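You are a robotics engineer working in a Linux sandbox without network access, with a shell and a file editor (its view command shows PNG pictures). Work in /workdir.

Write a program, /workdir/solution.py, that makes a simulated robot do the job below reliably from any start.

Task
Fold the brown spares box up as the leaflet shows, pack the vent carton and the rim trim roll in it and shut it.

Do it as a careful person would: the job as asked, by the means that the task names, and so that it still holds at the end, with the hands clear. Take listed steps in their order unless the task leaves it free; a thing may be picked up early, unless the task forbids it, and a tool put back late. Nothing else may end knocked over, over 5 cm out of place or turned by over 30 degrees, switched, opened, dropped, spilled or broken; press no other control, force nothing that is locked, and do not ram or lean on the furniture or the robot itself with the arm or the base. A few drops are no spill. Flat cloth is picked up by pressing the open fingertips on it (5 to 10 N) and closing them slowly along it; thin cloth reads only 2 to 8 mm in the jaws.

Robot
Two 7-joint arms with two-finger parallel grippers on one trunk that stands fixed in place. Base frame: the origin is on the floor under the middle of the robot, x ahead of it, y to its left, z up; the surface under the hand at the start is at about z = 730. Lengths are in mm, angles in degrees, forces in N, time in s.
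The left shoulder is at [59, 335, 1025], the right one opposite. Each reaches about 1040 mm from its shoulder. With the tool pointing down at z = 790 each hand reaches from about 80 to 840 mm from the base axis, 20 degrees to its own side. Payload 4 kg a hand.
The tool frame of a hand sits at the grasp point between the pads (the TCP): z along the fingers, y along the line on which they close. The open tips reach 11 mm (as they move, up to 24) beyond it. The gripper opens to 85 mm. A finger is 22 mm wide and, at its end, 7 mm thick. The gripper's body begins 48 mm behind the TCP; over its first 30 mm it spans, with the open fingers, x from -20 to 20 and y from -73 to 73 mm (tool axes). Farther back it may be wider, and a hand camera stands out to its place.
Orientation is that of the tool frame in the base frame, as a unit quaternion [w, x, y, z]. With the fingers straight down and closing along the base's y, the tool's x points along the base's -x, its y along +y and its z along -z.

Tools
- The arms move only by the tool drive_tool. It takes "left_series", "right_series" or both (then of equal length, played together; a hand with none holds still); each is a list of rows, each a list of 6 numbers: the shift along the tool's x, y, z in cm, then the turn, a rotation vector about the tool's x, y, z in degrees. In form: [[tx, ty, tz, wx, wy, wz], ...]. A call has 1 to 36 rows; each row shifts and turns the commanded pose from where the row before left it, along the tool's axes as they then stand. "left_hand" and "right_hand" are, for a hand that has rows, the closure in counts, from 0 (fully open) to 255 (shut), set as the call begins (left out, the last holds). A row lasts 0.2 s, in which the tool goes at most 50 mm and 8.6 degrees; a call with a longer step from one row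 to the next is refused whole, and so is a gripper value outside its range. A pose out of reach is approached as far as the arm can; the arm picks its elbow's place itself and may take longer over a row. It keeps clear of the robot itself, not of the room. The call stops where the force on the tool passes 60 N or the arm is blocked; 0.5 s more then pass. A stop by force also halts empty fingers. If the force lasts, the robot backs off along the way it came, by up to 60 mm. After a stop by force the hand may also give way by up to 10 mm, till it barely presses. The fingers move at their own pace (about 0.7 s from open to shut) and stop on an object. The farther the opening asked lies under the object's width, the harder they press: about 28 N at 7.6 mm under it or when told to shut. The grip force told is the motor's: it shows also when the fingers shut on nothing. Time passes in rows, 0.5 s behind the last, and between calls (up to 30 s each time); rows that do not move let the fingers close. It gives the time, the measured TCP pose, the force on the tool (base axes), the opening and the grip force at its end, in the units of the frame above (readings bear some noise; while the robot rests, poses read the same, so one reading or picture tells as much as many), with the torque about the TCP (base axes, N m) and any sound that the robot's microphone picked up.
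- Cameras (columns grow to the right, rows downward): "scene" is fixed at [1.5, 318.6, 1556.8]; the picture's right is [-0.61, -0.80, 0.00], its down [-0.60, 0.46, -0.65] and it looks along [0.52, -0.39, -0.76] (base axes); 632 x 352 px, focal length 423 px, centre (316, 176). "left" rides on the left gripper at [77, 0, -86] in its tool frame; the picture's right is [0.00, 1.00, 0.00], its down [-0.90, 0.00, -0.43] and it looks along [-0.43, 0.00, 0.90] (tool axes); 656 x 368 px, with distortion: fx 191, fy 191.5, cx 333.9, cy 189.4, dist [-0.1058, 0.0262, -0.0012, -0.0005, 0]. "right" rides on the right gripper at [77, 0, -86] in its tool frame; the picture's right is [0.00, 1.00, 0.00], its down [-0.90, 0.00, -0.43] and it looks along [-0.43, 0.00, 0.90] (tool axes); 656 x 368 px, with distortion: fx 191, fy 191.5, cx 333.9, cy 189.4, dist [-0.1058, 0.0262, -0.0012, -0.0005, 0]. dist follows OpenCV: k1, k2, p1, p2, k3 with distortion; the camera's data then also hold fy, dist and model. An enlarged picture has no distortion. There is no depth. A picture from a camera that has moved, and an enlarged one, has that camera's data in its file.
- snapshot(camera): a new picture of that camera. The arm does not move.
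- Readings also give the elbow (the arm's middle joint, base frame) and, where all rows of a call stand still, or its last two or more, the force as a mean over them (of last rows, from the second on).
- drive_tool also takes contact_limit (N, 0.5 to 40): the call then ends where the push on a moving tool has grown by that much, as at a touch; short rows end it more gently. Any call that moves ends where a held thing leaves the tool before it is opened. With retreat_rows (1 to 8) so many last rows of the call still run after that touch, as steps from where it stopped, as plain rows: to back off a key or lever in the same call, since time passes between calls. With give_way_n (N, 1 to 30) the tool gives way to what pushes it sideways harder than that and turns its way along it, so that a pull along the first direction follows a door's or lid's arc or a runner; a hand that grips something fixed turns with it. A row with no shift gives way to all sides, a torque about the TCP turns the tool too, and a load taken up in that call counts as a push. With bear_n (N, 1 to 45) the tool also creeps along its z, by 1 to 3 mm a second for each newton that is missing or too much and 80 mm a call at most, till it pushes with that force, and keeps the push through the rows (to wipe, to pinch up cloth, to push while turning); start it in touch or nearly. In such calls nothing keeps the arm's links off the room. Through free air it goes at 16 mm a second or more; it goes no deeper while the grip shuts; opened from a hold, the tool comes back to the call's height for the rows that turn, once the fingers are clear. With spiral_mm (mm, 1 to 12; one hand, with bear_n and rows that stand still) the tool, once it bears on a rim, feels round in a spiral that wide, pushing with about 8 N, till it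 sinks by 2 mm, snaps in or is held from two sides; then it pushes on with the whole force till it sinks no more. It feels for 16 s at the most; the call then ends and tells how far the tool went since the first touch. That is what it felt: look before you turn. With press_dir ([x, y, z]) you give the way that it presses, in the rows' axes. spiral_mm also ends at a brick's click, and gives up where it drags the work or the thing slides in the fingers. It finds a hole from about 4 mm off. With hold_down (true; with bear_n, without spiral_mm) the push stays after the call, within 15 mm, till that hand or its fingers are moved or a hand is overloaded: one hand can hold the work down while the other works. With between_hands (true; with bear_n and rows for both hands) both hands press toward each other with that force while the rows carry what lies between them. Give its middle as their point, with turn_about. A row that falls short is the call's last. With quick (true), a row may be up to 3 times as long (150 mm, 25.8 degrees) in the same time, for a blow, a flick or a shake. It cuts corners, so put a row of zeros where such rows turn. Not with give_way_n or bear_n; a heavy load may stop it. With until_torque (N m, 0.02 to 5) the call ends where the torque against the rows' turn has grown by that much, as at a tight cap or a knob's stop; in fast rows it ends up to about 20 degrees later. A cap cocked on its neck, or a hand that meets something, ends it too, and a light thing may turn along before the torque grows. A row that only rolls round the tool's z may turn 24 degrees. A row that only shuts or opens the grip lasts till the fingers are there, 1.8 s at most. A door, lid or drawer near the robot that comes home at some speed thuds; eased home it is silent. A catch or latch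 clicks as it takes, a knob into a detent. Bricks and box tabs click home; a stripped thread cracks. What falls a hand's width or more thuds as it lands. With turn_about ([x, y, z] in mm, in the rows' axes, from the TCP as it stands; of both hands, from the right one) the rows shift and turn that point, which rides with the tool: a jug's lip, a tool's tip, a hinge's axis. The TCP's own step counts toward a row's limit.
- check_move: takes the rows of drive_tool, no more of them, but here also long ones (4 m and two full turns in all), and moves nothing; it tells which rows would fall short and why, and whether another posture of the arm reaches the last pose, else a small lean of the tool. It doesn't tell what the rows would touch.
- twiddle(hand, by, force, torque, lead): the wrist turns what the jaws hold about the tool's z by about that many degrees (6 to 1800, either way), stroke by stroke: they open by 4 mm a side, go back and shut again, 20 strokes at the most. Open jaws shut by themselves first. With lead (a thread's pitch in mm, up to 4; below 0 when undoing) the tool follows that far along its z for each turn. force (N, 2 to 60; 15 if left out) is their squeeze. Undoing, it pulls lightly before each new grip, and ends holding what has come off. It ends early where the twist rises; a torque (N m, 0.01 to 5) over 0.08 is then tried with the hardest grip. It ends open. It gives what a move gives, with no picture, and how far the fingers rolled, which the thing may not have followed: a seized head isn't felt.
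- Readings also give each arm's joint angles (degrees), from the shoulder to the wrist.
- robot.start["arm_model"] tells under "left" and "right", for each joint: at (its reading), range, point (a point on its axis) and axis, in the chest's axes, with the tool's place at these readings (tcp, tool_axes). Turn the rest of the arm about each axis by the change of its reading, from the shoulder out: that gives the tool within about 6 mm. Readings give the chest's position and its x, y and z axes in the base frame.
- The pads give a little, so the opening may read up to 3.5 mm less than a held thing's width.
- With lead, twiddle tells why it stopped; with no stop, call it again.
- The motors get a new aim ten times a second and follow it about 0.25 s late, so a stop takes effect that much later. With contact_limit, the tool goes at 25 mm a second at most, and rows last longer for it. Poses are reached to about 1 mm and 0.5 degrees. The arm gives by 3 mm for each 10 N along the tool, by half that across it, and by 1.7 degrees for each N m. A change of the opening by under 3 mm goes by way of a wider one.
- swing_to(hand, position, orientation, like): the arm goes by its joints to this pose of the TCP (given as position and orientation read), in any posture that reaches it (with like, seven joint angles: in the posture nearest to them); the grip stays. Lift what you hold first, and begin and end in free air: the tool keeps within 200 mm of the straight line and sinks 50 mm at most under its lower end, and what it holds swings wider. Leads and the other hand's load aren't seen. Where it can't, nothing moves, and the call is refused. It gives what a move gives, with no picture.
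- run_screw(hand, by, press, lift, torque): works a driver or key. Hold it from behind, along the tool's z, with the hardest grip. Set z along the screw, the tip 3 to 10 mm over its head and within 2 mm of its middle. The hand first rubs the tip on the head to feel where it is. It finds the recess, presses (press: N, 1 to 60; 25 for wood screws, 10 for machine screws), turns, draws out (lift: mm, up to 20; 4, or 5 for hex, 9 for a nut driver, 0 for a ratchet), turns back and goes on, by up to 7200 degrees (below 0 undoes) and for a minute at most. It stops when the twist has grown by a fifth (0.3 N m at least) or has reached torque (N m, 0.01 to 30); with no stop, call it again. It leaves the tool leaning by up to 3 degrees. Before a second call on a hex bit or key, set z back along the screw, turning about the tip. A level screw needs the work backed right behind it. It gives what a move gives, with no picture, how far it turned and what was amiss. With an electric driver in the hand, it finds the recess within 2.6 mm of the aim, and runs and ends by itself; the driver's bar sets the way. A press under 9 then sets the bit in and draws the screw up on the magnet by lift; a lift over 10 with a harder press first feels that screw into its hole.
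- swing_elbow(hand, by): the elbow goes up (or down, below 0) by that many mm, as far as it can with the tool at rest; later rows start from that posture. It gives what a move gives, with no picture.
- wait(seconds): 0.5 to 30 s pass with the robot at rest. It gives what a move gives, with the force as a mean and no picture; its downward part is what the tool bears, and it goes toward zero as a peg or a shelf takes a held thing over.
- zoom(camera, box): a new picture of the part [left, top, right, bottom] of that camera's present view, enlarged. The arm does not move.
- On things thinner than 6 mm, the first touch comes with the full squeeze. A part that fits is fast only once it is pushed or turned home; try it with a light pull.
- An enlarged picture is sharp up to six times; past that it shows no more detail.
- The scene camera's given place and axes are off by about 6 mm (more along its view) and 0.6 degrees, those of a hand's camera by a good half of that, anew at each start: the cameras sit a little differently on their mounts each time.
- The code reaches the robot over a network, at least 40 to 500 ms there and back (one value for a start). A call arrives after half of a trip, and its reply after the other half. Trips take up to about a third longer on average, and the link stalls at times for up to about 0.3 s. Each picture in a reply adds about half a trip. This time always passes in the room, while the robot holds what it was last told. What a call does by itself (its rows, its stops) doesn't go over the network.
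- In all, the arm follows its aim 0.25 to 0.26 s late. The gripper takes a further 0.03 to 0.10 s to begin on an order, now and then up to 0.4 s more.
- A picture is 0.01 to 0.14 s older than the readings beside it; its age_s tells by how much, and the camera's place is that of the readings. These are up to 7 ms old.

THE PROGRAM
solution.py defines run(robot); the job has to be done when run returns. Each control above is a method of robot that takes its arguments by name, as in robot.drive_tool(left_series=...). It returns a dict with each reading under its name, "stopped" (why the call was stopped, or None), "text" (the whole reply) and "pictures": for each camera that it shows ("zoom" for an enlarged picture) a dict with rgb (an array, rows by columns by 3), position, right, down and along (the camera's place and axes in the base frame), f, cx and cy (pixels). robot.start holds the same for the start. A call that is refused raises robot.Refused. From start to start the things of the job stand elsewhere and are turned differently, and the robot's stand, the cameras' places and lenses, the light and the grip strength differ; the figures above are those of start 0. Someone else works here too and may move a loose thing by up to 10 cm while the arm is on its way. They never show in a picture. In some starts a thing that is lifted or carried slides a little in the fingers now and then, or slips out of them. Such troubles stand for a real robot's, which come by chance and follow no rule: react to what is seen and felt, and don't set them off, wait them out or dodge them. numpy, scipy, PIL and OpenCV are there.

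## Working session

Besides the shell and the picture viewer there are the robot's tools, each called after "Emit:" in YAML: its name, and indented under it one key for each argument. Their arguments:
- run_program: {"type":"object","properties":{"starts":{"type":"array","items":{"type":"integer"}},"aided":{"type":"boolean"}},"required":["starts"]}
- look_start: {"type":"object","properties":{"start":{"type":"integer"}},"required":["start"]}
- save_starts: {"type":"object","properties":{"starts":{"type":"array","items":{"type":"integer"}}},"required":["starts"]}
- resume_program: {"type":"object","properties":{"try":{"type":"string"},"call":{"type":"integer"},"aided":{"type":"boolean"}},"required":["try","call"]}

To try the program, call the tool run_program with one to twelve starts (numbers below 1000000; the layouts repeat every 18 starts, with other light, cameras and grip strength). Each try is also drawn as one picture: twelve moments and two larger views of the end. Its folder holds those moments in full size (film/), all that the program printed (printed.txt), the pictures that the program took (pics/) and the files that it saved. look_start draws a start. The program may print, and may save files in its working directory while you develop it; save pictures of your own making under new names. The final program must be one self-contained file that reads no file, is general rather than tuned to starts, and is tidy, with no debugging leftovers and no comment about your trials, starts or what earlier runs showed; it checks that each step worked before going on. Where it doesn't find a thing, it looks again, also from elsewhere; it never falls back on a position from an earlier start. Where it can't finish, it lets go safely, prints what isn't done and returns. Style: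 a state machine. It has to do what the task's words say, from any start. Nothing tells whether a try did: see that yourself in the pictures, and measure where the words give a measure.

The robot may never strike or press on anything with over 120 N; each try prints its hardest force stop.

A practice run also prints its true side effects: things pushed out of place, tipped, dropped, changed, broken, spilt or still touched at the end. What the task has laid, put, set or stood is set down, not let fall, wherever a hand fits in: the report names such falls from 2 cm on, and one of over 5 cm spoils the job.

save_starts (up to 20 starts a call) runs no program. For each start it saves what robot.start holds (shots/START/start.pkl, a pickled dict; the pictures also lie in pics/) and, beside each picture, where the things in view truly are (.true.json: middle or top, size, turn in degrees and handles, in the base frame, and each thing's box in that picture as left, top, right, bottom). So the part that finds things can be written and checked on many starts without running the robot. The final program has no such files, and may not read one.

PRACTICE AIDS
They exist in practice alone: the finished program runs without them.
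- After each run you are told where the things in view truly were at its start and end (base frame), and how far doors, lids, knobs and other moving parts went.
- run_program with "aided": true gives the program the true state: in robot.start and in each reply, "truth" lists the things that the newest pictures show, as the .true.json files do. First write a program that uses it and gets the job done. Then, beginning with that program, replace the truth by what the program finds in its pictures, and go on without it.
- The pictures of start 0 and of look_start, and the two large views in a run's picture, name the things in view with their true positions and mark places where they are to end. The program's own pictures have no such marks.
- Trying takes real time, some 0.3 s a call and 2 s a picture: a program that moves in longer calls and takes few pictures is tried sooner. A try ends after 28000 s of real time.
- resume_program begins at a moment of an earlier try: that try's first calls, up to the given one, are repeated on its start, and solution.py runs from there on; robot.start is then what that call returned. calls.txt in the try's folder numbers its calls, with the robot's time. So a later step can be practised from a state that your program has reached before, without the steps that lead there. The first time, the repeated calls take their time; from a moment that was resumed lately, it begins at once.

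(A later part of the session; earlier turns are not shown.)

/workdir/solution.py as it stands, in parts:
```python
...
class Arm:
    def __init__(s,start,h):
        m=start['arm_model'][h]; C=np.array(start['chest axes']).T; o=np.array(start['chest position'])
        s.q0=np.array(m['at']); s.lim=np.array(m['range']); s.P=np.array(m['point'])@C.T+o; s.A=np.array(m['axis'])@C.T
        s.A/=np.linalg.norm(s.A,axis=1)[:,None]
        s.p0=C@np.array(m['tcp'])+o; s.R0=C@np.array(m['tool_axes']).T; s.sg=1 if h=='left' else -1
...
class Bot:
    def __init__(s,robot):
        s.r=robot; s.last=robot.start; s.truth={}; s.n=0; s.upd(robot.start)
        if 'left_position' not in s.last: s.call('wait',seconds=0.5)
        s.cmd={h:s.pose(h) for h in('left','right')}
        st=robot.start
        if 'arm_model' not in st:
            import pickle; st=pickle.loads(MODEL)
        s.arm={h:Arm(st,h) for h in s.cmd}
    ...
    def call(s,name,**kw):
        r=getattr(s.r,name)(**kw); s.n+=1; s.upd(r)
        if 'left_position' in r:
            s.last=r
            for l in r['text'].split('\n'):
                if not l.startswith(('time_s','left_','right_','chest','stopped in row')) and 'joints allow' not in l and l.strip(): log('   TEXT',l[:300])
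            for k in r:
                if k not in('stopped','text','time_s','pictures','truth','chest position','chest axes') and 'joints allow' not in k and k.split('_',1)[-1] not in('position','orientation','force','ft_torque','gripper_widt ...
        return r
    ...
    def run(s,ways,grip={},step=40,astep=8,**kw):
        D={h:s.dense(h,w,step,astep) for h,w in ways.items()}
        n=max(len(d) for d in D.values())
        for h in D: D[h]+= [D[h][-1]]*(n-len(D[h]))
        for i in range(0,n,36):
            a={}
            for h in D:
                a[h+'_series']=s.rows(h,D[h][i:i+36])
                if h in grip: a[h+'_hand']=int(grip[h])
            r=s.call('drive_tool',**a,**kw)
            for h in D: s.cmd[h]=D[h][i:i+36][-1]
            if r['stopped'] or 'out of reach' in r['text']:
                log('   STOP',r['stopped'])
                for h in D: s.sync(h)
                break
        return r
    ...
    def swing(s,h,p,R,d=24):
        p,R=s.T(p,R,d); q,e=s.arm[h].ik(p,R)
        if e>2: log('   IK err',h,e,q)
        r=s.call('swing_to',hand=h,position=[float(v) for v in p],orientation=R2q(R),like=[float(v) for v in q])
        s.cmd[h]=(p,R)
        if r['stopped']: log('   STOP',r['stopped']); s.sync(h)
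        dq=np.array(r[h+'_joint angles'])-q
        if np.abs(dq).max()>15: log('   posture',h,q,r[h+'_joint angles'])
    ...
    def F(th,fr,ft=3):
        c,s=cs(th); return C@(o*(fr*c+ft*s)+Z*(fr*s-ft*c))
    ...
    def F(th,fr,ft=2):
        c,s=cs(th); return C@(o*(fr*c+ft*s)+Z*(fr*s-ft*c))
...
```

```bash
cd /workdir/dev/src; cat > a_head.py <<'E'
"""Folds the brown spares box, packs the vent carton and the rim trim roll in it and shuts it.

The job is a state machine (class Job). Lengths are in mm, angles in degrees, forces in N.

Work is described in the box frame: its origin is on the table under the middle of the box's
floor, x points away from the robot, y toward the box's front wall and z up. Where the lid lies
to the robot's left the frame is mirrored and the hands swap their parts.
"""
from collections import Counter, namedtuple

import cv2
import numpy as np
from scipy import ndimage
from scipy.spatial.transform import Rotation

X, Y, Z = np.eye(3)
TABLE_HEIGHT = 730.0        # roughly; it is measured by touch


class Setback(Exception):
    """A step did not go as it should. The state machine looks again and repeats it."""


def vec(*values):
    return np.array(values, float)


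def cos_sin(angle):
    return np.cos(np.radians(angle)), np.sin(np.radians(angle))


def turn(axis, angle):
    """The matrix of a turn about a unit axis."""
    c, s = cos_sin(angle)
    x, y, z = axis
    return c * np.eye(3) + s * np.array([[0, -z, y], [z, 0, -x], [-y, x, 0]]) + (1 - c) * np.outer(axis, axis)


def wrap(angle, low=-180.0):
    return (angle - low) % 360.0 + low


class Frame:
    """A place on the table. With handed = -1 its y axis is mirrored."""

    def __init__(self, x, y, z, yaw=0.0, handed=1):
        self.origin = vec(x, y, z)
        self.yaw = yaw
        self.handed = handed
        self.axes = turn(Z, yaw) * vec(1, handed, 1)

    def world(self, points):
        return self.origin + np.asarray(points, float) @ self.axes.T

    def local(self, points):
        return (np.asarray(points, float) - self.origin) @ self.axes

    def heading(self, angle):
        return self.yaw + self.handed * angle


E
cat > d_motion.py <<'E'
# ---------------------------------------------------------------------------------------------
# Hands
# ---------------------------------------------------------------------------------------------

# How a hand is held: the heading of its camera seen from above, and how far and toward which
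# heading its wrist leans.
Stance = namedtuple("Stance", "camera lean toward", defaults=(0, 0))
UPRIGHT = Stance(180)
TIP = 24.0                  # from the TCP to the ends of the shut fingers
WRIST = 334.0               # from there back to the wrist
REACH = 712.0               # from the shoulder to the wrist, a little short of a straight arm
SHUT, OPEN = 0.0, 85.3


def tool_axes(pose):
    """A pose is the fingertips' place, the camera's heading and the wrist's lean along x and y."""
    lean = Rotation.from_rotvec(np.radians([-pose[5], pose[4], 0.0])).as_matrix()
    return lean @ turn(Z, pose[3]) * vec(1, -1, -1)


def tool_point(pose):
    return pose[:3] - TIP * tool_axes(pose)[:, 2]


class Hand:
    """One arm. Its fingertips are steered in the frame that the rig works in."""

    POSTURE = (-17, 27, -60, 67, 23, 99, 143)       # elbow up and out
    JOINT_STIFFNESS = vec(1000, 1000, 1000, 1000, 480, 480, 480) * 1e3     # N mm per radian
    TOOL_GIVE = np.diag([0.14, 0.14, 0.31])         # mm per N

    def __init__(self, rig, side, start):
        self.rig = rig
        self.side = side
        self.outward = 1 if side == "left" else -1
        chest = np.array(start["chest axes"], float).T
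        origin = np.array(start["chest position"], float)
        model = start["arm_model"][side]
        self.joint_zero = np.array(model["at"], float)
        self.joint_points = np.array(model["point"], float) @ chest.T + origin
        self.joint_axes = np.array(model["axis"], float) @ chest.T
        self.joint_axes /= np.linalg.norm(self.joint_axes, axis=1)[:, None]
        self.shoulder = self.joint_points[1]
        self.aim = self.measured()
        self.stance = UPRIGHT

    def reading(self, name):
        return np.array(self.rig.reply[f"{self.side}_{name}"], float)

    def wrap_camera(self, heading):
        """The same heading, within the range that the wrist turns through."""
        return wrap(heading, 135.0 if self.side == "left" else -135.0)

    def measured(self):
        axes = Rotation.from_quat(np.roll(self.reading("orientation"), -1)).as_matrix()
        up = -axes[:, 2]
        lean = np.degrees(np.arccos(np.clip(up[2], -1, 1))) * up[:2] / max(np.hypot(*up[:2]), 1e-9)
        camera = tool_axes(np.r_[0, 0, 0, 0, lean]).T @ axes[:, 0]
        heading = self.wrap_camera(np.degrees(np.arctan2(-camera[1], camera[0])))
        return np.r_[self.reading("position") + TIP * axes[:, 2], heading, lean]

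    @property
    def tip(self):
        return self.rig.frame.local(self.measured()[:3])

    @property
    def aimed_tip(self):
        return self.rig.frame.local(self.aim[:3])

    @property
    def force(self):
        return self.reading("force") @ self.rig.frame.axes

    @property
    def opening(self):
        return float(self.reading("gripper_width"))

    def pose(self, tip, stance, frame=None):
        frame = frame or self.rig.frame
        lean = stance.lean * np.array(cos_sin(frame.heading(stance.toward)))
        return np.r_[frame.world(tip), self.wrap_camera(frame.heading(stance.camera)), lean]

    def stretch(self, pose):
        """How far the wrist is from the shoulder in that pose."""
        return np.linalg.norm(pose[:3] - WRIST * tool_axes(pose)[:, 2] - self.shoulder)

    def compliance(self):
        """The matrix that tells how far a force on the fingertips bends the arm as it now stands."""
        rotation, shift, points, axes = np.eye(3), np.zeros(3), [], []
        for point, axis, angle in zip(self.joint_points, self.joint_axes,
                                      self.reading("joint angles") - self.joint_zero):
            points.append(rotation @ point + shift)
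            axes.append(rotation @ axis)
            step = turn(axis, angle)
            shift = shift + rotation @ (point - step @ point)
            rotation = rotation @ step
        pose = self.measured()
        at_tip = np.cross(axes, pose[:3] - np.array(points))
        at_tool = np.cross(axes, tool_point(pose) - np.array(points))
        tool = tool_axes(pose)
        give = at_tool.T @ (at_tip / self.JOINT_STIFFNESS[:, None]) + tool @ self.TOOL_GIVE @ tool.T
        return self.rig.frame.axes.T @ give @ self.rig.frame.axes

    def path(self, *tips, stance=None):
        self.stance = stance or self.stance
        return [self.pose(tip, self.stance) for tip in tips]

    def move(self, *tips, stance=None, grip=None, **options):
        grips = {} if grip is None else {self: grip}
        return self.rig.drive({self: self.path(*tips, stance=stance)}, grips, **options)

    def grip(self, opening):
        self.rig.drive({self: [self.aim] * 2}, {self: opening})

    def swing(self, pose, posture=None):
        """Goes by the joints. This also tells exactly where the hand is aimed after a stop."""
        like = self.reading("joint angles") if posture is None else posture
        orientation = np.roll(Rotation.from_matrix(tool_axes(pose)).as_quat(), 1)
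        reply = self.rig.call("swing_to", hand=self.side, position=tool_point(pose).tolist(),
                              orientation=orientation.tolist(), like=[float(angle) for angle in like])
        self.aim = self.measured() if reply["stopped"] else pose
        if reply["stopped"]:
            raise Setback(f"the {self.side} arm was stopped")


class Rig:
    """The robot with its two hands and its latest readings."""

    def __init__(self, robot):
        self.robot = robot
        self.reply = robot.start
        self.sounds = ""
        self.frame = Frame(0, 0, TABLE_HEIGHT)
        self.left = Hand(self, "left", robot.start)
        self.right = Hand(self, "right", robot.start)
        self.hands = (self.left, self.right)

    def call(self, control, **arguments):
        try:
            reply = getattr(self.robot, control)(**arguments)
        except self.robot.Refused as refusal:
            raise Setback(f"{control} was refused: {refusal}") from refusal
        if "left_position" in reply:
            self.reply = reply
            self.sounds += str(reply.get("heard") or "")
        return reply

    def wait(self, seconds):
        self.call("wait", seconds=float(seconds))

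    @staticmethod
    def subdivide(start, waypoints, step):
        poses = []
        for goal in waypoints:
            shift = np.linalg.norm(goal[:3] - start[:3])
            angle = np.hypot(goal[3] - start[3], np.linalg.norm(goal[4:] - start[4:]))
            count = max(1, int(np.ceil(max(shift / step, angle / 7.0) - 1e-6)))
            poses += list(np.linspace(start, goal, count + 1)[1:])
            start = goal
        return poses

    @staticmethod
    def rows(poses):
        rows = []
        for start, goal in zip(poses, poses[1:]):
            axes = tool_axes(start)
            shift = (tool_point(goal) - tool_point(start)) @ axes / 10
            twist = Rotation.from_matrix(axes.T @ tool_axes(goal)).as_rotvec()
            rows.append(np.r_[shift, np.degrees(twist)].tolist())
        return rows

    def drive(self, paths, grips=None, step=40, touch=None):
        """Takes the hands along their paths. With touch, it tells whether so hard a touch ended the move."""
        paths = {hand: self.subdivide(hand.aim, path, step) for hand, path in paths.items()}
        length = max(map(len, paths.values()))
        for first in range(0, length, 36):
            arguments = {"contact_limit": touch} if touch else {}
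            for hand, path in paths.items():
                poses = [path[min(i, len(path) - 1)] for i in range(first, min(first + 36, length))]
                arguments[f"{hand.side}_series"] = self.rows([hand.aim] + poses)
                if grips and hand in grips:
                    arguments[f"{hand.side}_hand"] = round(np.interp(grips[hand], (SHUT, 42, OPEN), (255, 128, 0)))
                hand.aim = poses[-1]
            stopped = self.call("drive_tool", **arguments)["stopped"]
            behind = any(np.linalg.norm(hand.measured()[:3] - hand.aim[:3]) > 6 + np.linalg.norm(hand.force)
                         for hand in paths)
            if stopped or behind:
                for hand in paths:
                    hand.aim = hand.measured()
                if stopped and touch:
                    return True
                raise Setback(stopped or "a hand fell short of its aim")
        return False


E
cat > ../shim.py <<'E'


# ======================= development shim (not part of the final program) =======================
import time as _time, pickle as _pickle
np.set_printoptions(precision=1,suppress=True,linewidth=200)
_T0=_time.time(); _LOG=open('log.txt','w')
def log(*a):
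    _LOG.write(' '.join(str(x) for x in a)+'\n'); _LOG.flush()
_SH={'right side':'NS','left side':'FS','right front ear':'NFE','left front ear':'FFE','right back ear':'NBE','left back ear':'FBE','front wall':'FW','wall top':'WT','inner wall':'IW','back wall':'BW','lid':'LID','right lid wing':'NW','left lid wing':'FWg','lid flap':'FL'}
class Spy:
    def __init__(s,robot):
        s.r=robot; s.start=robot.start; s.Refused=robot.Refused; s.n=0; s.truth={}; s.fresh=set(); s.t=0; s.note(robot.start); s.rig=None
    def note(s,r):
        s.t=r.get('time_s',s.t)
        if r.get('truth'):
            s.fresh=set()
            for t in r['truth']: s.truth[t['name']]=t; s.fresh.add(t['name'])
    def angles(s):
        return ' '.join(f"{v}={s.truth['brown spares box '+k]['now']:.0f}{'' if 'brown spares box '+k in s.fresh else '?'}" for k,v in _SH.items() if 'brown spares box '+k in s.truth and abs(s.truth['brown spares box '+k]['now'])>0.5)
    def box(s):
        b=s.truth.get('brown spares box')
        return f"box {b['centre']} {b['yaw']} {b['tilt']}" if b else ''
    def __getattr__(s,name):
        def f(**kw):
            r=getattr(s.r,name)(**kw); s.n+=1; s.note(r)
            for l in r['text'].split('\n'):
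                if 'left_position' in r and not l.startswith(('time_s','left_','right_','chest')) and 'joints allow' not in l and l.strip(): log('   TEXT',l[:250])
            return r
        return f
E
cat > ../exp1.py <<'E'
def run(robot):
    spy=Spy(robot); rig=Rig(spy); L,R=rig.hands; out=[]
    def snap(h,tag):
        p=rig.call('snapshot',camera=h.side)['pictures'][h.side]; out.append((tag,h.side,p,dict(spy.truth)))
        log(spy.n,f'{spy.t:.0f}/{_time.time()-_T0:.0f}',tag,h.side,h.measured(),h.measured()-h.aim,h.reading('joint angles'))
    rig.drive({h:[np.r_[h.aim[:2],max(h.aim[2],1080),h.aim[3:]],np.r_[420,np.clip(h.aim[1],*sorted((100*h.outward,400*h.outward))),1100,h.aim[3:]]] for h in rig.hands},{h:SHUT for h in rig.hands})
    for h in rig.hands: h.swing(h.pose((470,200*h.outward,390),UPRIGHT),Hand.POSTURE)
    for h in rig.hands: snap(h,'survey')
    b=spy.truth['brown spares box']; yaw=wrap(b['yaw']-180); handed=1
    if abs(yaw)>90: yaw=wrap(yaw+180); handed=-1
    rig.frame=Frame(*b['centre'][:2],730,yaw,handed); F,B=rig.hands[::handed]
    rig.drive({F:F.path((20,130,220)),B:B.path((20,-170,220))})
    for h in rig.hands: snap(h,'home')
    rig.drive({F:F.path((-20,60,170),stance=Stance(270)),B:B.path((-20,-260,170),stance=Stance(90))})
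    for h in rig.hands: snap(h,'inward')
    rig.drive({F:F.path((-60,100,170),stance=Stance(360)),B:B.path((-60,-200,170),stance=Stance(0))})
    for h in rig.hands: snap(h,'back')
    for h in rig.hands:
        p=rig.call('zoom',camera=h.side,box=[170,20,490,200])['pictures']['zoom']; out.append(('zoom',h.side,p,dict(spy.truth)))
    _pickle.dump(out,open('views.pkl','wb'))
E
cd /workdir; cat dev/src/a_head.py dev/src/d_motion.py dev/shim.py dev/exp1.py > solution.py
```

```text
(no output)
```

Emit:
run_program:
  starts: [6,9,12]
  aided: true

```text
start 6: the program ran to its end; ended at 31 s after 16 calls; force stops 0; side effects: none; picture: runs/031_start6/film.png
truly, at the start (base frame, mm): brown spares box middle [477.0, -307.0, 731.0], turned 35.0 degrees; vent carton middle [401.0, 122.0, 744.0], turned 129.0 degrees; brown spares box inside top [476.0, -306.0, 733.0], turned 35.0 degrees; rim trim roll middle [531.0, 2.0, 740.0], turned 153.0 degrees; brown spares box inner wall middle [565.0, -435.0, 731.0], turned to 0.0 degrees (shut 90.0, open 0.0); brown spares box wall top middle [551.0, -414.0, 731.0], turned to -0.0 degrees (shut 90.0, open 0.0); brown spares box front wall middle [536.0, -393.0, 731.0], turned to -0.0 degrees (shut 90.0, open 0.0); brown spares box left front ear middle [440.0, -463.0, 731.0], turned to -0.0 degrees (shut 90.0, open 0.0); brown spares box right front ear middle [635.0, -327.0, 731.0], turned to -0.0 degrees (shut 90.0, open 0.0); brown spares box left side middle [379.0, -375.0, 731.0], turned to 0.0 degrees (shut 90.0, open 0.0); brown spares box right side middle [575.0, -239.0, 731.0], turned to 0.0 degrees (shut 90.0, open 0.0); brown spares box right lid wing middle [449.0, -76.0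, 731.0], turned to 0.0 degrees (shut 90.0, open 0.0); brown spares box back wall middle [417.0, -222.0, 731.0], turned to -0.0 degrees (shut 90.0, open 0.0); brown spares box left back ear middle [320.0, -290.0, 731.0], turned to 0.0 degrees (shut 90.0, open 0.0); brown spares box right back ear middle [515.0, -154.0, 731.0], turned to 0.0 degrees (shut 90.0, open 0.0); spares box leaflet middle [771.0, -170.0, 863.0], turned -82.0 degrees
truly, at the end (base frame, mm): brown spares box middle [477.0, -307.0, 731.0], turned 35.0 degrees; vent carton middle [401.0, 122.0, 744.0], turned 129.0 degrees; brown spares box inside top [476.0, -306.0, 733.0], turned 35.0 degrees; rim trim roll middle [531.0, 2.0, 740.0], turned 153.0 degrees; brown spares box left lid wing middle [269.0, -200.0, 731.0], turned to 0.0 degrees (shut 90.0, open 0.0); brown spares box lid middle [361.0, -140.0, 731.0], turned to -0.0 degrees (shut 90.0, open 0.0); brown spares box front wall middle [536.0, -393.0, 731.0], turned to -0.0 degrees (shut 90.0, open 0.0); brown spares box left front ear middle [440.0, -463.0, 731.0], turned to -0.0 degrees (shut 90.0, open 0.0); brown spares box wall top middle [551.0, -414.0, 731.0], turned to -0.0 degrees (shut 90.0, open 0.0); brown spares box inner wall middle [565.0, -435.0, 731.0], turned to 0.0 degrees (shut 90.0, open 0.0); brown spares box left back ear middle [320.0, -290.0, 731.0], turned to 0.0 degrees (shut 90.0, open 0.0); brown spares box back wall middle [417.0, -222.0, 731.0], turned to -0.0 degrees (shut 90.0, open 0.0); brown spares box lid flap middle [307.0, -63.0, 731.0], turned to 0.0 degrees (shut 90.0, open 0.0); brown spares box left side middle [379.0, -375.0, 731.0], turned to 0.0 degrees (shut 90.0, open 0.0); brown spares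 box right lid wing middle [449.0, -76.0, 731.0], turned to 0.0 degrees (shut 90.0, open 0.0); brown spares box right front ear middle [635.0, -327.0, 731.0], turned to -0.0 degrees (shut 90.0, open 0.0)
truly, parts that move: brown spares box inner wall turns from 90 (shut) to 0 (open) degrees: 0 at the start, 0 to 0 on the way, 0 at the end; brown spares box wall top turns from 90 (shut) to 0 (open) degrees: -0 at the start, -0 to -0 on the way, -0 at the end; brown spares box front wall turns from 90 (shut) to 0 (open) degrees: -0 at the start, -0 to -0 on the way, -0 at the end; brown spares box left front ear turns from 90 (shut) to 0 (open) degrees: -0 at the start, -0 to -0 on the way, -0 at the end; brown spares box right front ear turns from 90 (shut) to 0 (open) degrees: -0 at the start, -0 to -0 on the way, -0 at the end; brown spares box left side turns from 90 (shut) to 0 (open) degrees: 0 at the start, 0 to 0 on the way, 0 at the end; brown spares box right side turns from 90 (shut) to 0 (open) degrees: 0 at the start, 0 to 0 on the way, 0 at the end; brown spares box right lid wing turns from 90 (shut) to 0 (open) degrees: 0 at the start, 0 to 0 on the way, 0 at the end

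start 9: the program ran to its end; ended at 17 s after 16 calls; force stops 0; side effects: none; picture: runs/031_start9/film.png
truly, at the start (base frame, mm): brown spares box middle [417.0, -218.0, 731.0], turned 0.0 degrees; vent carton middle [295.0, 208.0, 744.0], turned -58.0 degrees; brown spares box inside top [417.0, -216.0, 733.0], turned 0.0 degrees; rim trim roll middle [468.0, 262.0, 740.0], turned 7.0 degrees; brown spares box lid flap middle [415.0, 80.0, 731.0], turned to 0.0 degrees (shut 90.0, open 0.0); brown spares box right lid wing middle [525.0, -11.0, 731.0], turned to 0.0 degrees (shut 90.0, open 0.0); brown spares box front wall middle [417.0, -322.0, 731.0], turned to -0.0 degrees (shut 90.0, open 0.0); brown spares box right front ear middle [536.0, -324.0, 731.0], turned to -0.0 degrees (shut 90.0, open 0.0); brown spares box lid middle [416.0, -15.0, 731.0], turned to 0.0 degrees (shut 90.0, open 0.0); brown spares box right side middle [536.0, -217.0, 731.0], turned to 0.0 degrees (shut 90.0, open 0.0); brown spares box wall top middle [418.0, -348.0, 731.0], turned to -0.0 degrees (shut 90.0, open 0.0); brown spares box inner wall middle [418.0, -374.0, 731.0], turned to 0.0 degrees (shut 90.0, open 0.0); spares box leaflet middle [750.0, -55.0, 863.0], turned -96.0 degrees; brown spares box back wall middle [416.0, -114.0, 731.0], turned to -0.0 degrees (shut 90.0, open 0.0); brown spares box right back ear middle [535.0, -114.0, 731.0], turned to 0.0 degrees (shut 90.0, open 0.0); brown spares box left front ear middle [298.0, -325.0, 731.0], turned to -0.0 degrees (shut 90.0, open 0.0)
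truly, at the end (base frame, mm): brown spares box middle [417.0, -218.0, 731.0], turned 0.0 degrees; vent carton middle [295.0, 208.0, 744.0], turned -58.0 degrees; brown spares box inside top [417.0, -216.0, 733.0], turned 0.0 degrees; rim trim roll middle [468.0, 262.0, 740.0], turned 7.0 degrees; brown spares box left lid wing middle [307.0, -12.0, 731.0], turned to 0.0 degrees (shut 90.0, open 0.0); brown spares box left front ear middle [298.0, -325.0, 731.0], turned to -0.0 degrees (shut 90.0, open 0.0); brown spares box front wall middle [417.0, -322.0, 731.0], turned to -0.0 degrees (shut 90.0, open 0.0); brown spares box lid middle [416.0, -15.0, 731.0], turned to 0.0 degrees (shut 90.0, open 0.0); brown spares box wall top middle [418.0, -348.0, 731.0], turned to -0.0 degrees (shut 90.0, open 0.0); brown spares box inner wall middle [418.0, -374.0, 731.0], turned to 0.0 degrees (shut 90.0, open 0.0); brown spares box back wall middle [416.0, -114.0, 731.0], turned to -0.0 degrees (shut 90.0, open 0.0); brown spares box left side middle [298.0, -219.0, 731.0], turned to 0.0 degrees (shut 90.0, open 0.0); brown spares box left back ear middle [297.0, -115.0, 731.0], turned to 0.0 degrees (shut 90.0, open 0.0); brown spares box lid flap middle [415.0, 80.0, 731.0], turned to 0.0 degrees (shut 90.0, open 0.0); brown spares box right lid wing middle [525.0, -11.0, 731.0], turned to 0.0 degrees (shut 90.0, open 0.0); brown spares box right front ear middle [536.0, -324.0, 731.0], turned to -0.0 degrees (shut 90.0, open 0.0)
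truly, parts that move: brown spares box lid flap turns from 90 (shut) to 0 (open) degrees: 0 at the start, 0 to 0 on the way, 0 at the end; brown spares box right lid wing turns from 90 (shut) to 0 (open) degrees: 0 at the start, 0 to 0 on the way, 0 at the end; brown spares box front wall turns from 90 (shut) to 0 (open) degrees: -0 at the start, -0 to -0 on the way, -0 at the end; brown spares box right front ear turns from 90 (shut) to 0 (open) degrees: -0 at the start, -0 to -0 on the way, -0 at the end; brown spares box lid turns from 90 (shut) to 0 (open) degrees: 0 at the start, 0 to 0 on the way, 0 at the end; brown spares box right side turns from 90 (shut) to 0 (open) degrees: 0 at the start, 0 to 0 on the way, 0 at the end; brown spares box wall top turns from 90 (shut) to 0 (open) degrees: -0 at the start, -0 to -0 on the way, -0 at the end; brown spares box inner wall turns from 90 (shut) to 0 (open) degrees: 0 at the start, 0 to 0 on the way, 0 at the end

start 12: the program ran to its end; ended at 24 s after 16 calls; force stops 0; side effects: none; picture: runs/031_start12/film.png
truly, at the start (base frame, mm): brown spares box middle [549.0, -30.0, 731.0], turned 173.0 degrees; vent carton middle [403.0, 155.0, 744.0], turned 8.0 degrees; brown spares box inside top [549.0, -32.0, 733.0], turned 173.0 degrees; rim trim roll middle [479.0, 242.0, 740.0], turned 171.0 degrees; brown spares box inner wall middle [568.0, 124.0, 731.0], turned to 0.0 degrees (shut 90.0, open 0.0); brown spares box right back ear middle [418.0, -119.0, 731.0], turned to 0.0 degrees (shut 90.0, open 0.0); brown spares box right front ear middle [444.0, 90.0, 731.0], turned to -0.0 degrees (shut 90.0, open 0.0); brown spares box right side middle [431.0, -16.0,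 731.0], turned to 0.0 degrees (shut 90.0, open 0.0); brown spares box wall top middle [565.0, 99.0, 731.0], turned to -0.0 degrees (shut 90.0, open 0.0); brown spares box back wall middle [536.0, -134.0, 731.0], turned to -0.0 degrees (shut 90.0, open 0.0); brown spares box front wall middle [561.0, 73.0, 731.0], turned to -0.0 degrees (shut 90.0, open 0.0); brown spares box right lid wing middle [416.0, -222.0, 731.0], turned to 0.0 degrees (shut 90.0, open 0.0); brown spares box lid middle [524.0, -232.0, 731.0], turned to 0.0 degrees (shut 90.0, open 0.0); brown spares box left back ear middle [654.0, -148.0, 731.0], turned to 0.0 degrees (shut 90.0, open 0.0); brown spares box left side middle [667.0, -45.0, 731.0], turned to 0.0 degrees (shut 90.0, open 0.0); brown spares box left front ear middle [680.0, 61.0, 731.0], turned to -0.0 degrees (shut 90.0, open 0.0)
truly, at the end (base frame, mm): brown spares box middle [549.0, -30.0, 731.0], turned 173.0 degrees; vent carton middle [403.0, 155.0, 744.0], turned 8.0 degrees; brown spares box inside top [549.0, -32.0, 733.0], turned 173.0 degrees; rim trim roll middle [479.0, 242.0, 740.0], turned 171.0 degrees; brown spares box right lid wing middle [416.0, -222.0, 731.0], turned to 0.0 degrees (shut 90.0, open 0.0); brown spares box lid middle [524.0, -232.0, 731.0], turned to 0.0 degrees (shut 90.0, open 0.0); brown spares box right front ear middle [444.0, 90.0, 731.0], turned to -0.0 degrees (shut 90.0, open 0.0); brown spares box front wall middle [561.0, 73.0, 731.0], turned to -0.0 degrees (shut 90.0, open 0.0); brown spares box wall top middle [565.0, 99.0, 731.0], turned to -0.0 degrees (shut 90.0, open 0.0); brown spares box inner wall middle [568.0, 124.0, 731.0], turned to 0.0 degrees (shut 90.0, open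 0.0); brown spares box right back ear middle [418.0, -119.0, 731.0], turned to 0.0 degrees (shut 90.0, open 0.0); brown spares box back wall middle [536.0, -134.0, 731.0], turned to -0.0 degrees (shut 90.0, open 0.0); brown spares box lid flap middle [513.0, -326.0, 731.0], turned to 0.0 degrees (shut 90.0, open 0.0); brown spares box right side middle [431.0, -16.0, 731.0], turned to 0.0 degrees (shut 90.0, open 0.0); brown spares box left lid wing middle [632.0, -248.0, 731.0], turned to 0.0 degrees (shut 90.0, open 0.0); brown spares box left front ear middle [680.0, 61.0, 731.0], turned to -0.0 degrees (shut 90.0, open 0.0)
truly, parts that move: brown spares box inner wall turns from 90 (shut) to 0 (open) degrees: 0 at the start, 0 to 0 on the way, 0 at the end; brown spares box right back ear turns from 90 (shut) to 0 (open) degrees: 0 at the start, 0 to 0 on the way, 0 at the end; brown spares box right front ear turns from 90 (shut) to 0 (open) degrees: -0 at the start, -0 to -0 on the way, -0 at the end; brown spares box right side turns from 90 (shut) to 0 (open) degrees: 0 at the start, 0 to 0 on the way, 0 at the end; brown spares box wall top turns from 90 (shut) to 0 (open) degrees: -0 at the start, -0 to -0 on the way, -0 at the end; brown spares box back wall turns from 90 (shut) to 0 (open) degrees: -0 at the start, -0 to -0 on the way, -0 at the end; brown spares box front wall turns from 90 (shut) to 0 (open) degrees: -0 at the start, -0 to -0 on the way, -0 at the end; brown spares box right lid wing turns from 90 (shut) to 0 (open) degrees: 0 at the start, 0 to 0 on the way, 0 at the end
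```

```bash
cd /workdir; for d in $(ls -d runs/*|tail -3); do echo $d; cat $d/log.txt; done
```

```text
runs/031_start12
4 12/12 survey left [ 469.9  200.3 1120.   180.    -0.    -0.2] [-0.1  0.3  0.   0.  -0.  -0.2] [-17.2  25.3 -59.6  68.   22.   98.1 143.3]
5 12/13 survey right [ 470.2 -200.5 1119.9  179.9    0.     0.1] [ 0.2 -0.5 -0.1 -0.1  0.   0.1] [-17.4  25.2 -59.8  68.1  22.   98.  143.3]
7 15/17 home left [584.3  96.4 949.9 173.2   0.1   0.2] [-0.3 -0.2 -0.1  0.2  0.1  0.2] [  2.3  48.1 -51.1  61.6  35.4  84.6 141.1]
8 15/18 home right [ 548.4 -200.2  948.5  173.1    0.2    0.2] [ 0.3  1.  -1.5  0.1  0.2  0.2] [-12.8  39.3 -51.   78.5  30.4  76.5 134.3]
10 18/22 inward left [536.   32.9 900.9 263.2  -0.   -0. ] [-0.5  0.9  0.9  0.2 -0.   0. ] [ 16.4  43.4 -30.6  70.8  21.6  71.4  50. ]
11 18/23 inward right [ 497.7 -285.5  900.1   83.2    0.2   -0. ] [ 0.3  0.1  0.1  0.2  0.2 -0. ] [-14.   28.2 -28.6  97.4  15.3  58.6  63.3]
13 23/28 back left [501.7  77.3 901.  352.9   0.1   0.1] [ 0.1  0.7  1.  -0.1  0.1  0.1] [ 24.2  33.5  -8.8  83.8   5.3  63.1 -26.8]
14 23/29 back right [ 465.  -221.3  900.1   -6.9    0.1   -0.2] [-0.1 -0.1  0.1  0.1  0.1 -0.2] [  9.3  22.9  -7.4 102.1   3.2  55.3 -24.8]
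runs/031_start6
4 20/17 survey left [ 469.8  199.9 1119.6  180.     0.1    0.1] [-0.2 -0.1 -0.4  0.   0.1  0.1] [-17.6  25.4 -60.   68.1  21.9  97.9 143.3]
5 20/18 survey right [ 470.3 -199.9 1120.   179.8   -0.    -0. ] [ 0.3  0.1  0.  -0.2 -0.  -0. ] [-17.4  25.4 -59.8  68.   21.9  98.  143.2]
7 24/22 home left [ 396.3 -155.6  947.8  215.     0.    -0.1] [ 0.4  0.7 -2.2  0.   0.  -0.1] [ 38.6  47.6 -40.5  57.1  28.8  84.1  73.1]
8 24/23 home right [ 566.9 -403.2  953.3  215.    -0.1   -0.1] [-1.  -1.2  3.3  0.  -0.1 -0.1] [ -42.2   67.  -101.8   76.5   69.4  105.7  175.4]
10 27/29 inward left [ 311.4 -105.5  899.7  305.     0.1   -0.1] [-0.1  0.  -0.3 -0.   0.1 -0.1] [ 47.4  34.2 -20.3  85.   12.5  63.1 -15.2]
11 27/29 inward right [ 495.3 -367.4  901.3  125.1   -0.2    0.2] [ 0.2  0.2  1.3  0.1 -0.2  0.2] [-48.2  58.  -89.5  97.5  58.5  85.7  77.2]
13 31/33 back left [ 313.  -177.2  899.4  395.     0.1   -0.1] [-0.1  0.4 -0.6  0.   0.1 -0.1] [ 64.9  40.4   3.   70.4  -2.2  69.2 -96.8]
14 31/34 back right [ 485.3 -424.   901.    35.     0.1   -0.1] [ 0.1 -0.6  1.   0.   0.1 -0.1] [-54.   45.2 -72.4  97.4  45.   72.4   6.3]
runs/031_start9
4 6/7 survey left [ 469.7  199.9 1120.4  179.9   -0.    -0.1] [-0.3 -0.1  0.4 -0.1 -0.  -0.1] [-17.3  25.3 -59.7  68.   21.9  98.1 143.4]
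5 6/8 survey right [ 470.3 -199.9 1120.1  179.9   -0.    -0.1] [ 0.3  0.1  0.1 -0.1 -0.  -0.1] [-17.6  25.5 -60.2  68.   22.   98.  143.2]
7 9/12 home left [436.4 -47.7 951.3 179.9  -0.   -0.2] [-0.6  0.3  1.3 -0.1 -0.  -0.2] [ 20.3  42.5 -50.   71.8  31.8  79.8 112.1]
8 9/13 home right [ 437.5 -348.9  951.5  179.9   -0.    -0.1] [ 0.5 -0.9  1.5 -0.1 -0.  -0.1] [-46.7  24.7 -60.5 102.9  23.3  66.2 158.6]
10 13/19 inward left [396.9  42.7 899.7 270.   -0.1  -0.1] [-0.1  0.7 -0.3  0.  -0.1 -0.1] [ 20.7  28.4 -28.8  97.1  15.7  58.5  35.1]
11 13/20 inward right [ 396.6 -278.6  901.    89.7   -0.    -0.2] [-0.4 -0.6  1.  -0.3 -0.  -0.2] [-21.4  17.2 -36.9 115.1  12.9  51.7  67.4]
13 16/24 back left [357.2 -18.4 902.3 359.9  -0.1  -0.2] [ 0.2 -0.4  2.3 -0.1 -0.1 -0.2] [ 45.1  27.2  -6.5  94.4   3.8  58.7 -52.8]
14 16/25 back right [ 357.7 -318.3  900.8    0.    -0.1   -0.1] [ 0.7 -0.3  0.8  0.  -0.1 -0.1] [-14.3   9.2 -18.3 122.4   3.7  48.8  -6.3]
```

```bash
cd /workdir; cat dev/mont.py; python3 dev/mont.py m1.png 3 656 $(for s in 6 9 12; do ls runs/031_start$s/pics/*.png | sed -n '1p;2p;3p;6p'; done); ls runs/031_start6/pics
```

```text
import sys,glob
from PIL import Image, ImageDraw
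def mont(fs,out,cols=3,w=632):
    ims=[Image.open(f).convert('RGB') for f in fs]
    h=max(int(im.height*w/im.width) for im in ims)
    rows=(len(ims)+cols-1)//cols
    W=Image.new('RGB',(cols*w,rows*h))
    for i,(im,f) in enumerate(zip(ims,fs)):
        im=im.resize((w,int(im.height*w/im.width)),Image.LANCZOS)
        ImageDraw.Draw(im).text((3,3),f.split('/')[-1],fill=(255,0,0))
        W.paste(im,((i%cols)*w,(i//cols)*h))
    W.save(out)
if __name__=='__main__':
    out=sys.argv[1];cols=int(sys.argv[2]);w=int(sys.argv[3])
    mont(sys.argv[4:],out,cols,w)
000_left.json
000_left.png
000_right.json
000_right.png
000_scene.json
000_scene.png
005_left.json
005_left.png
006_right.json
006_right.png
008_left.json
008_left.png
009_right.json
009_right.png
012_left.json
012_left.png
013_right.json
013_right.png
015_left.json
015_left.png
016_right.json
016_right.png
017_zoom.json
017_zoom.png
018_zoom.json
018_zoom.png
```

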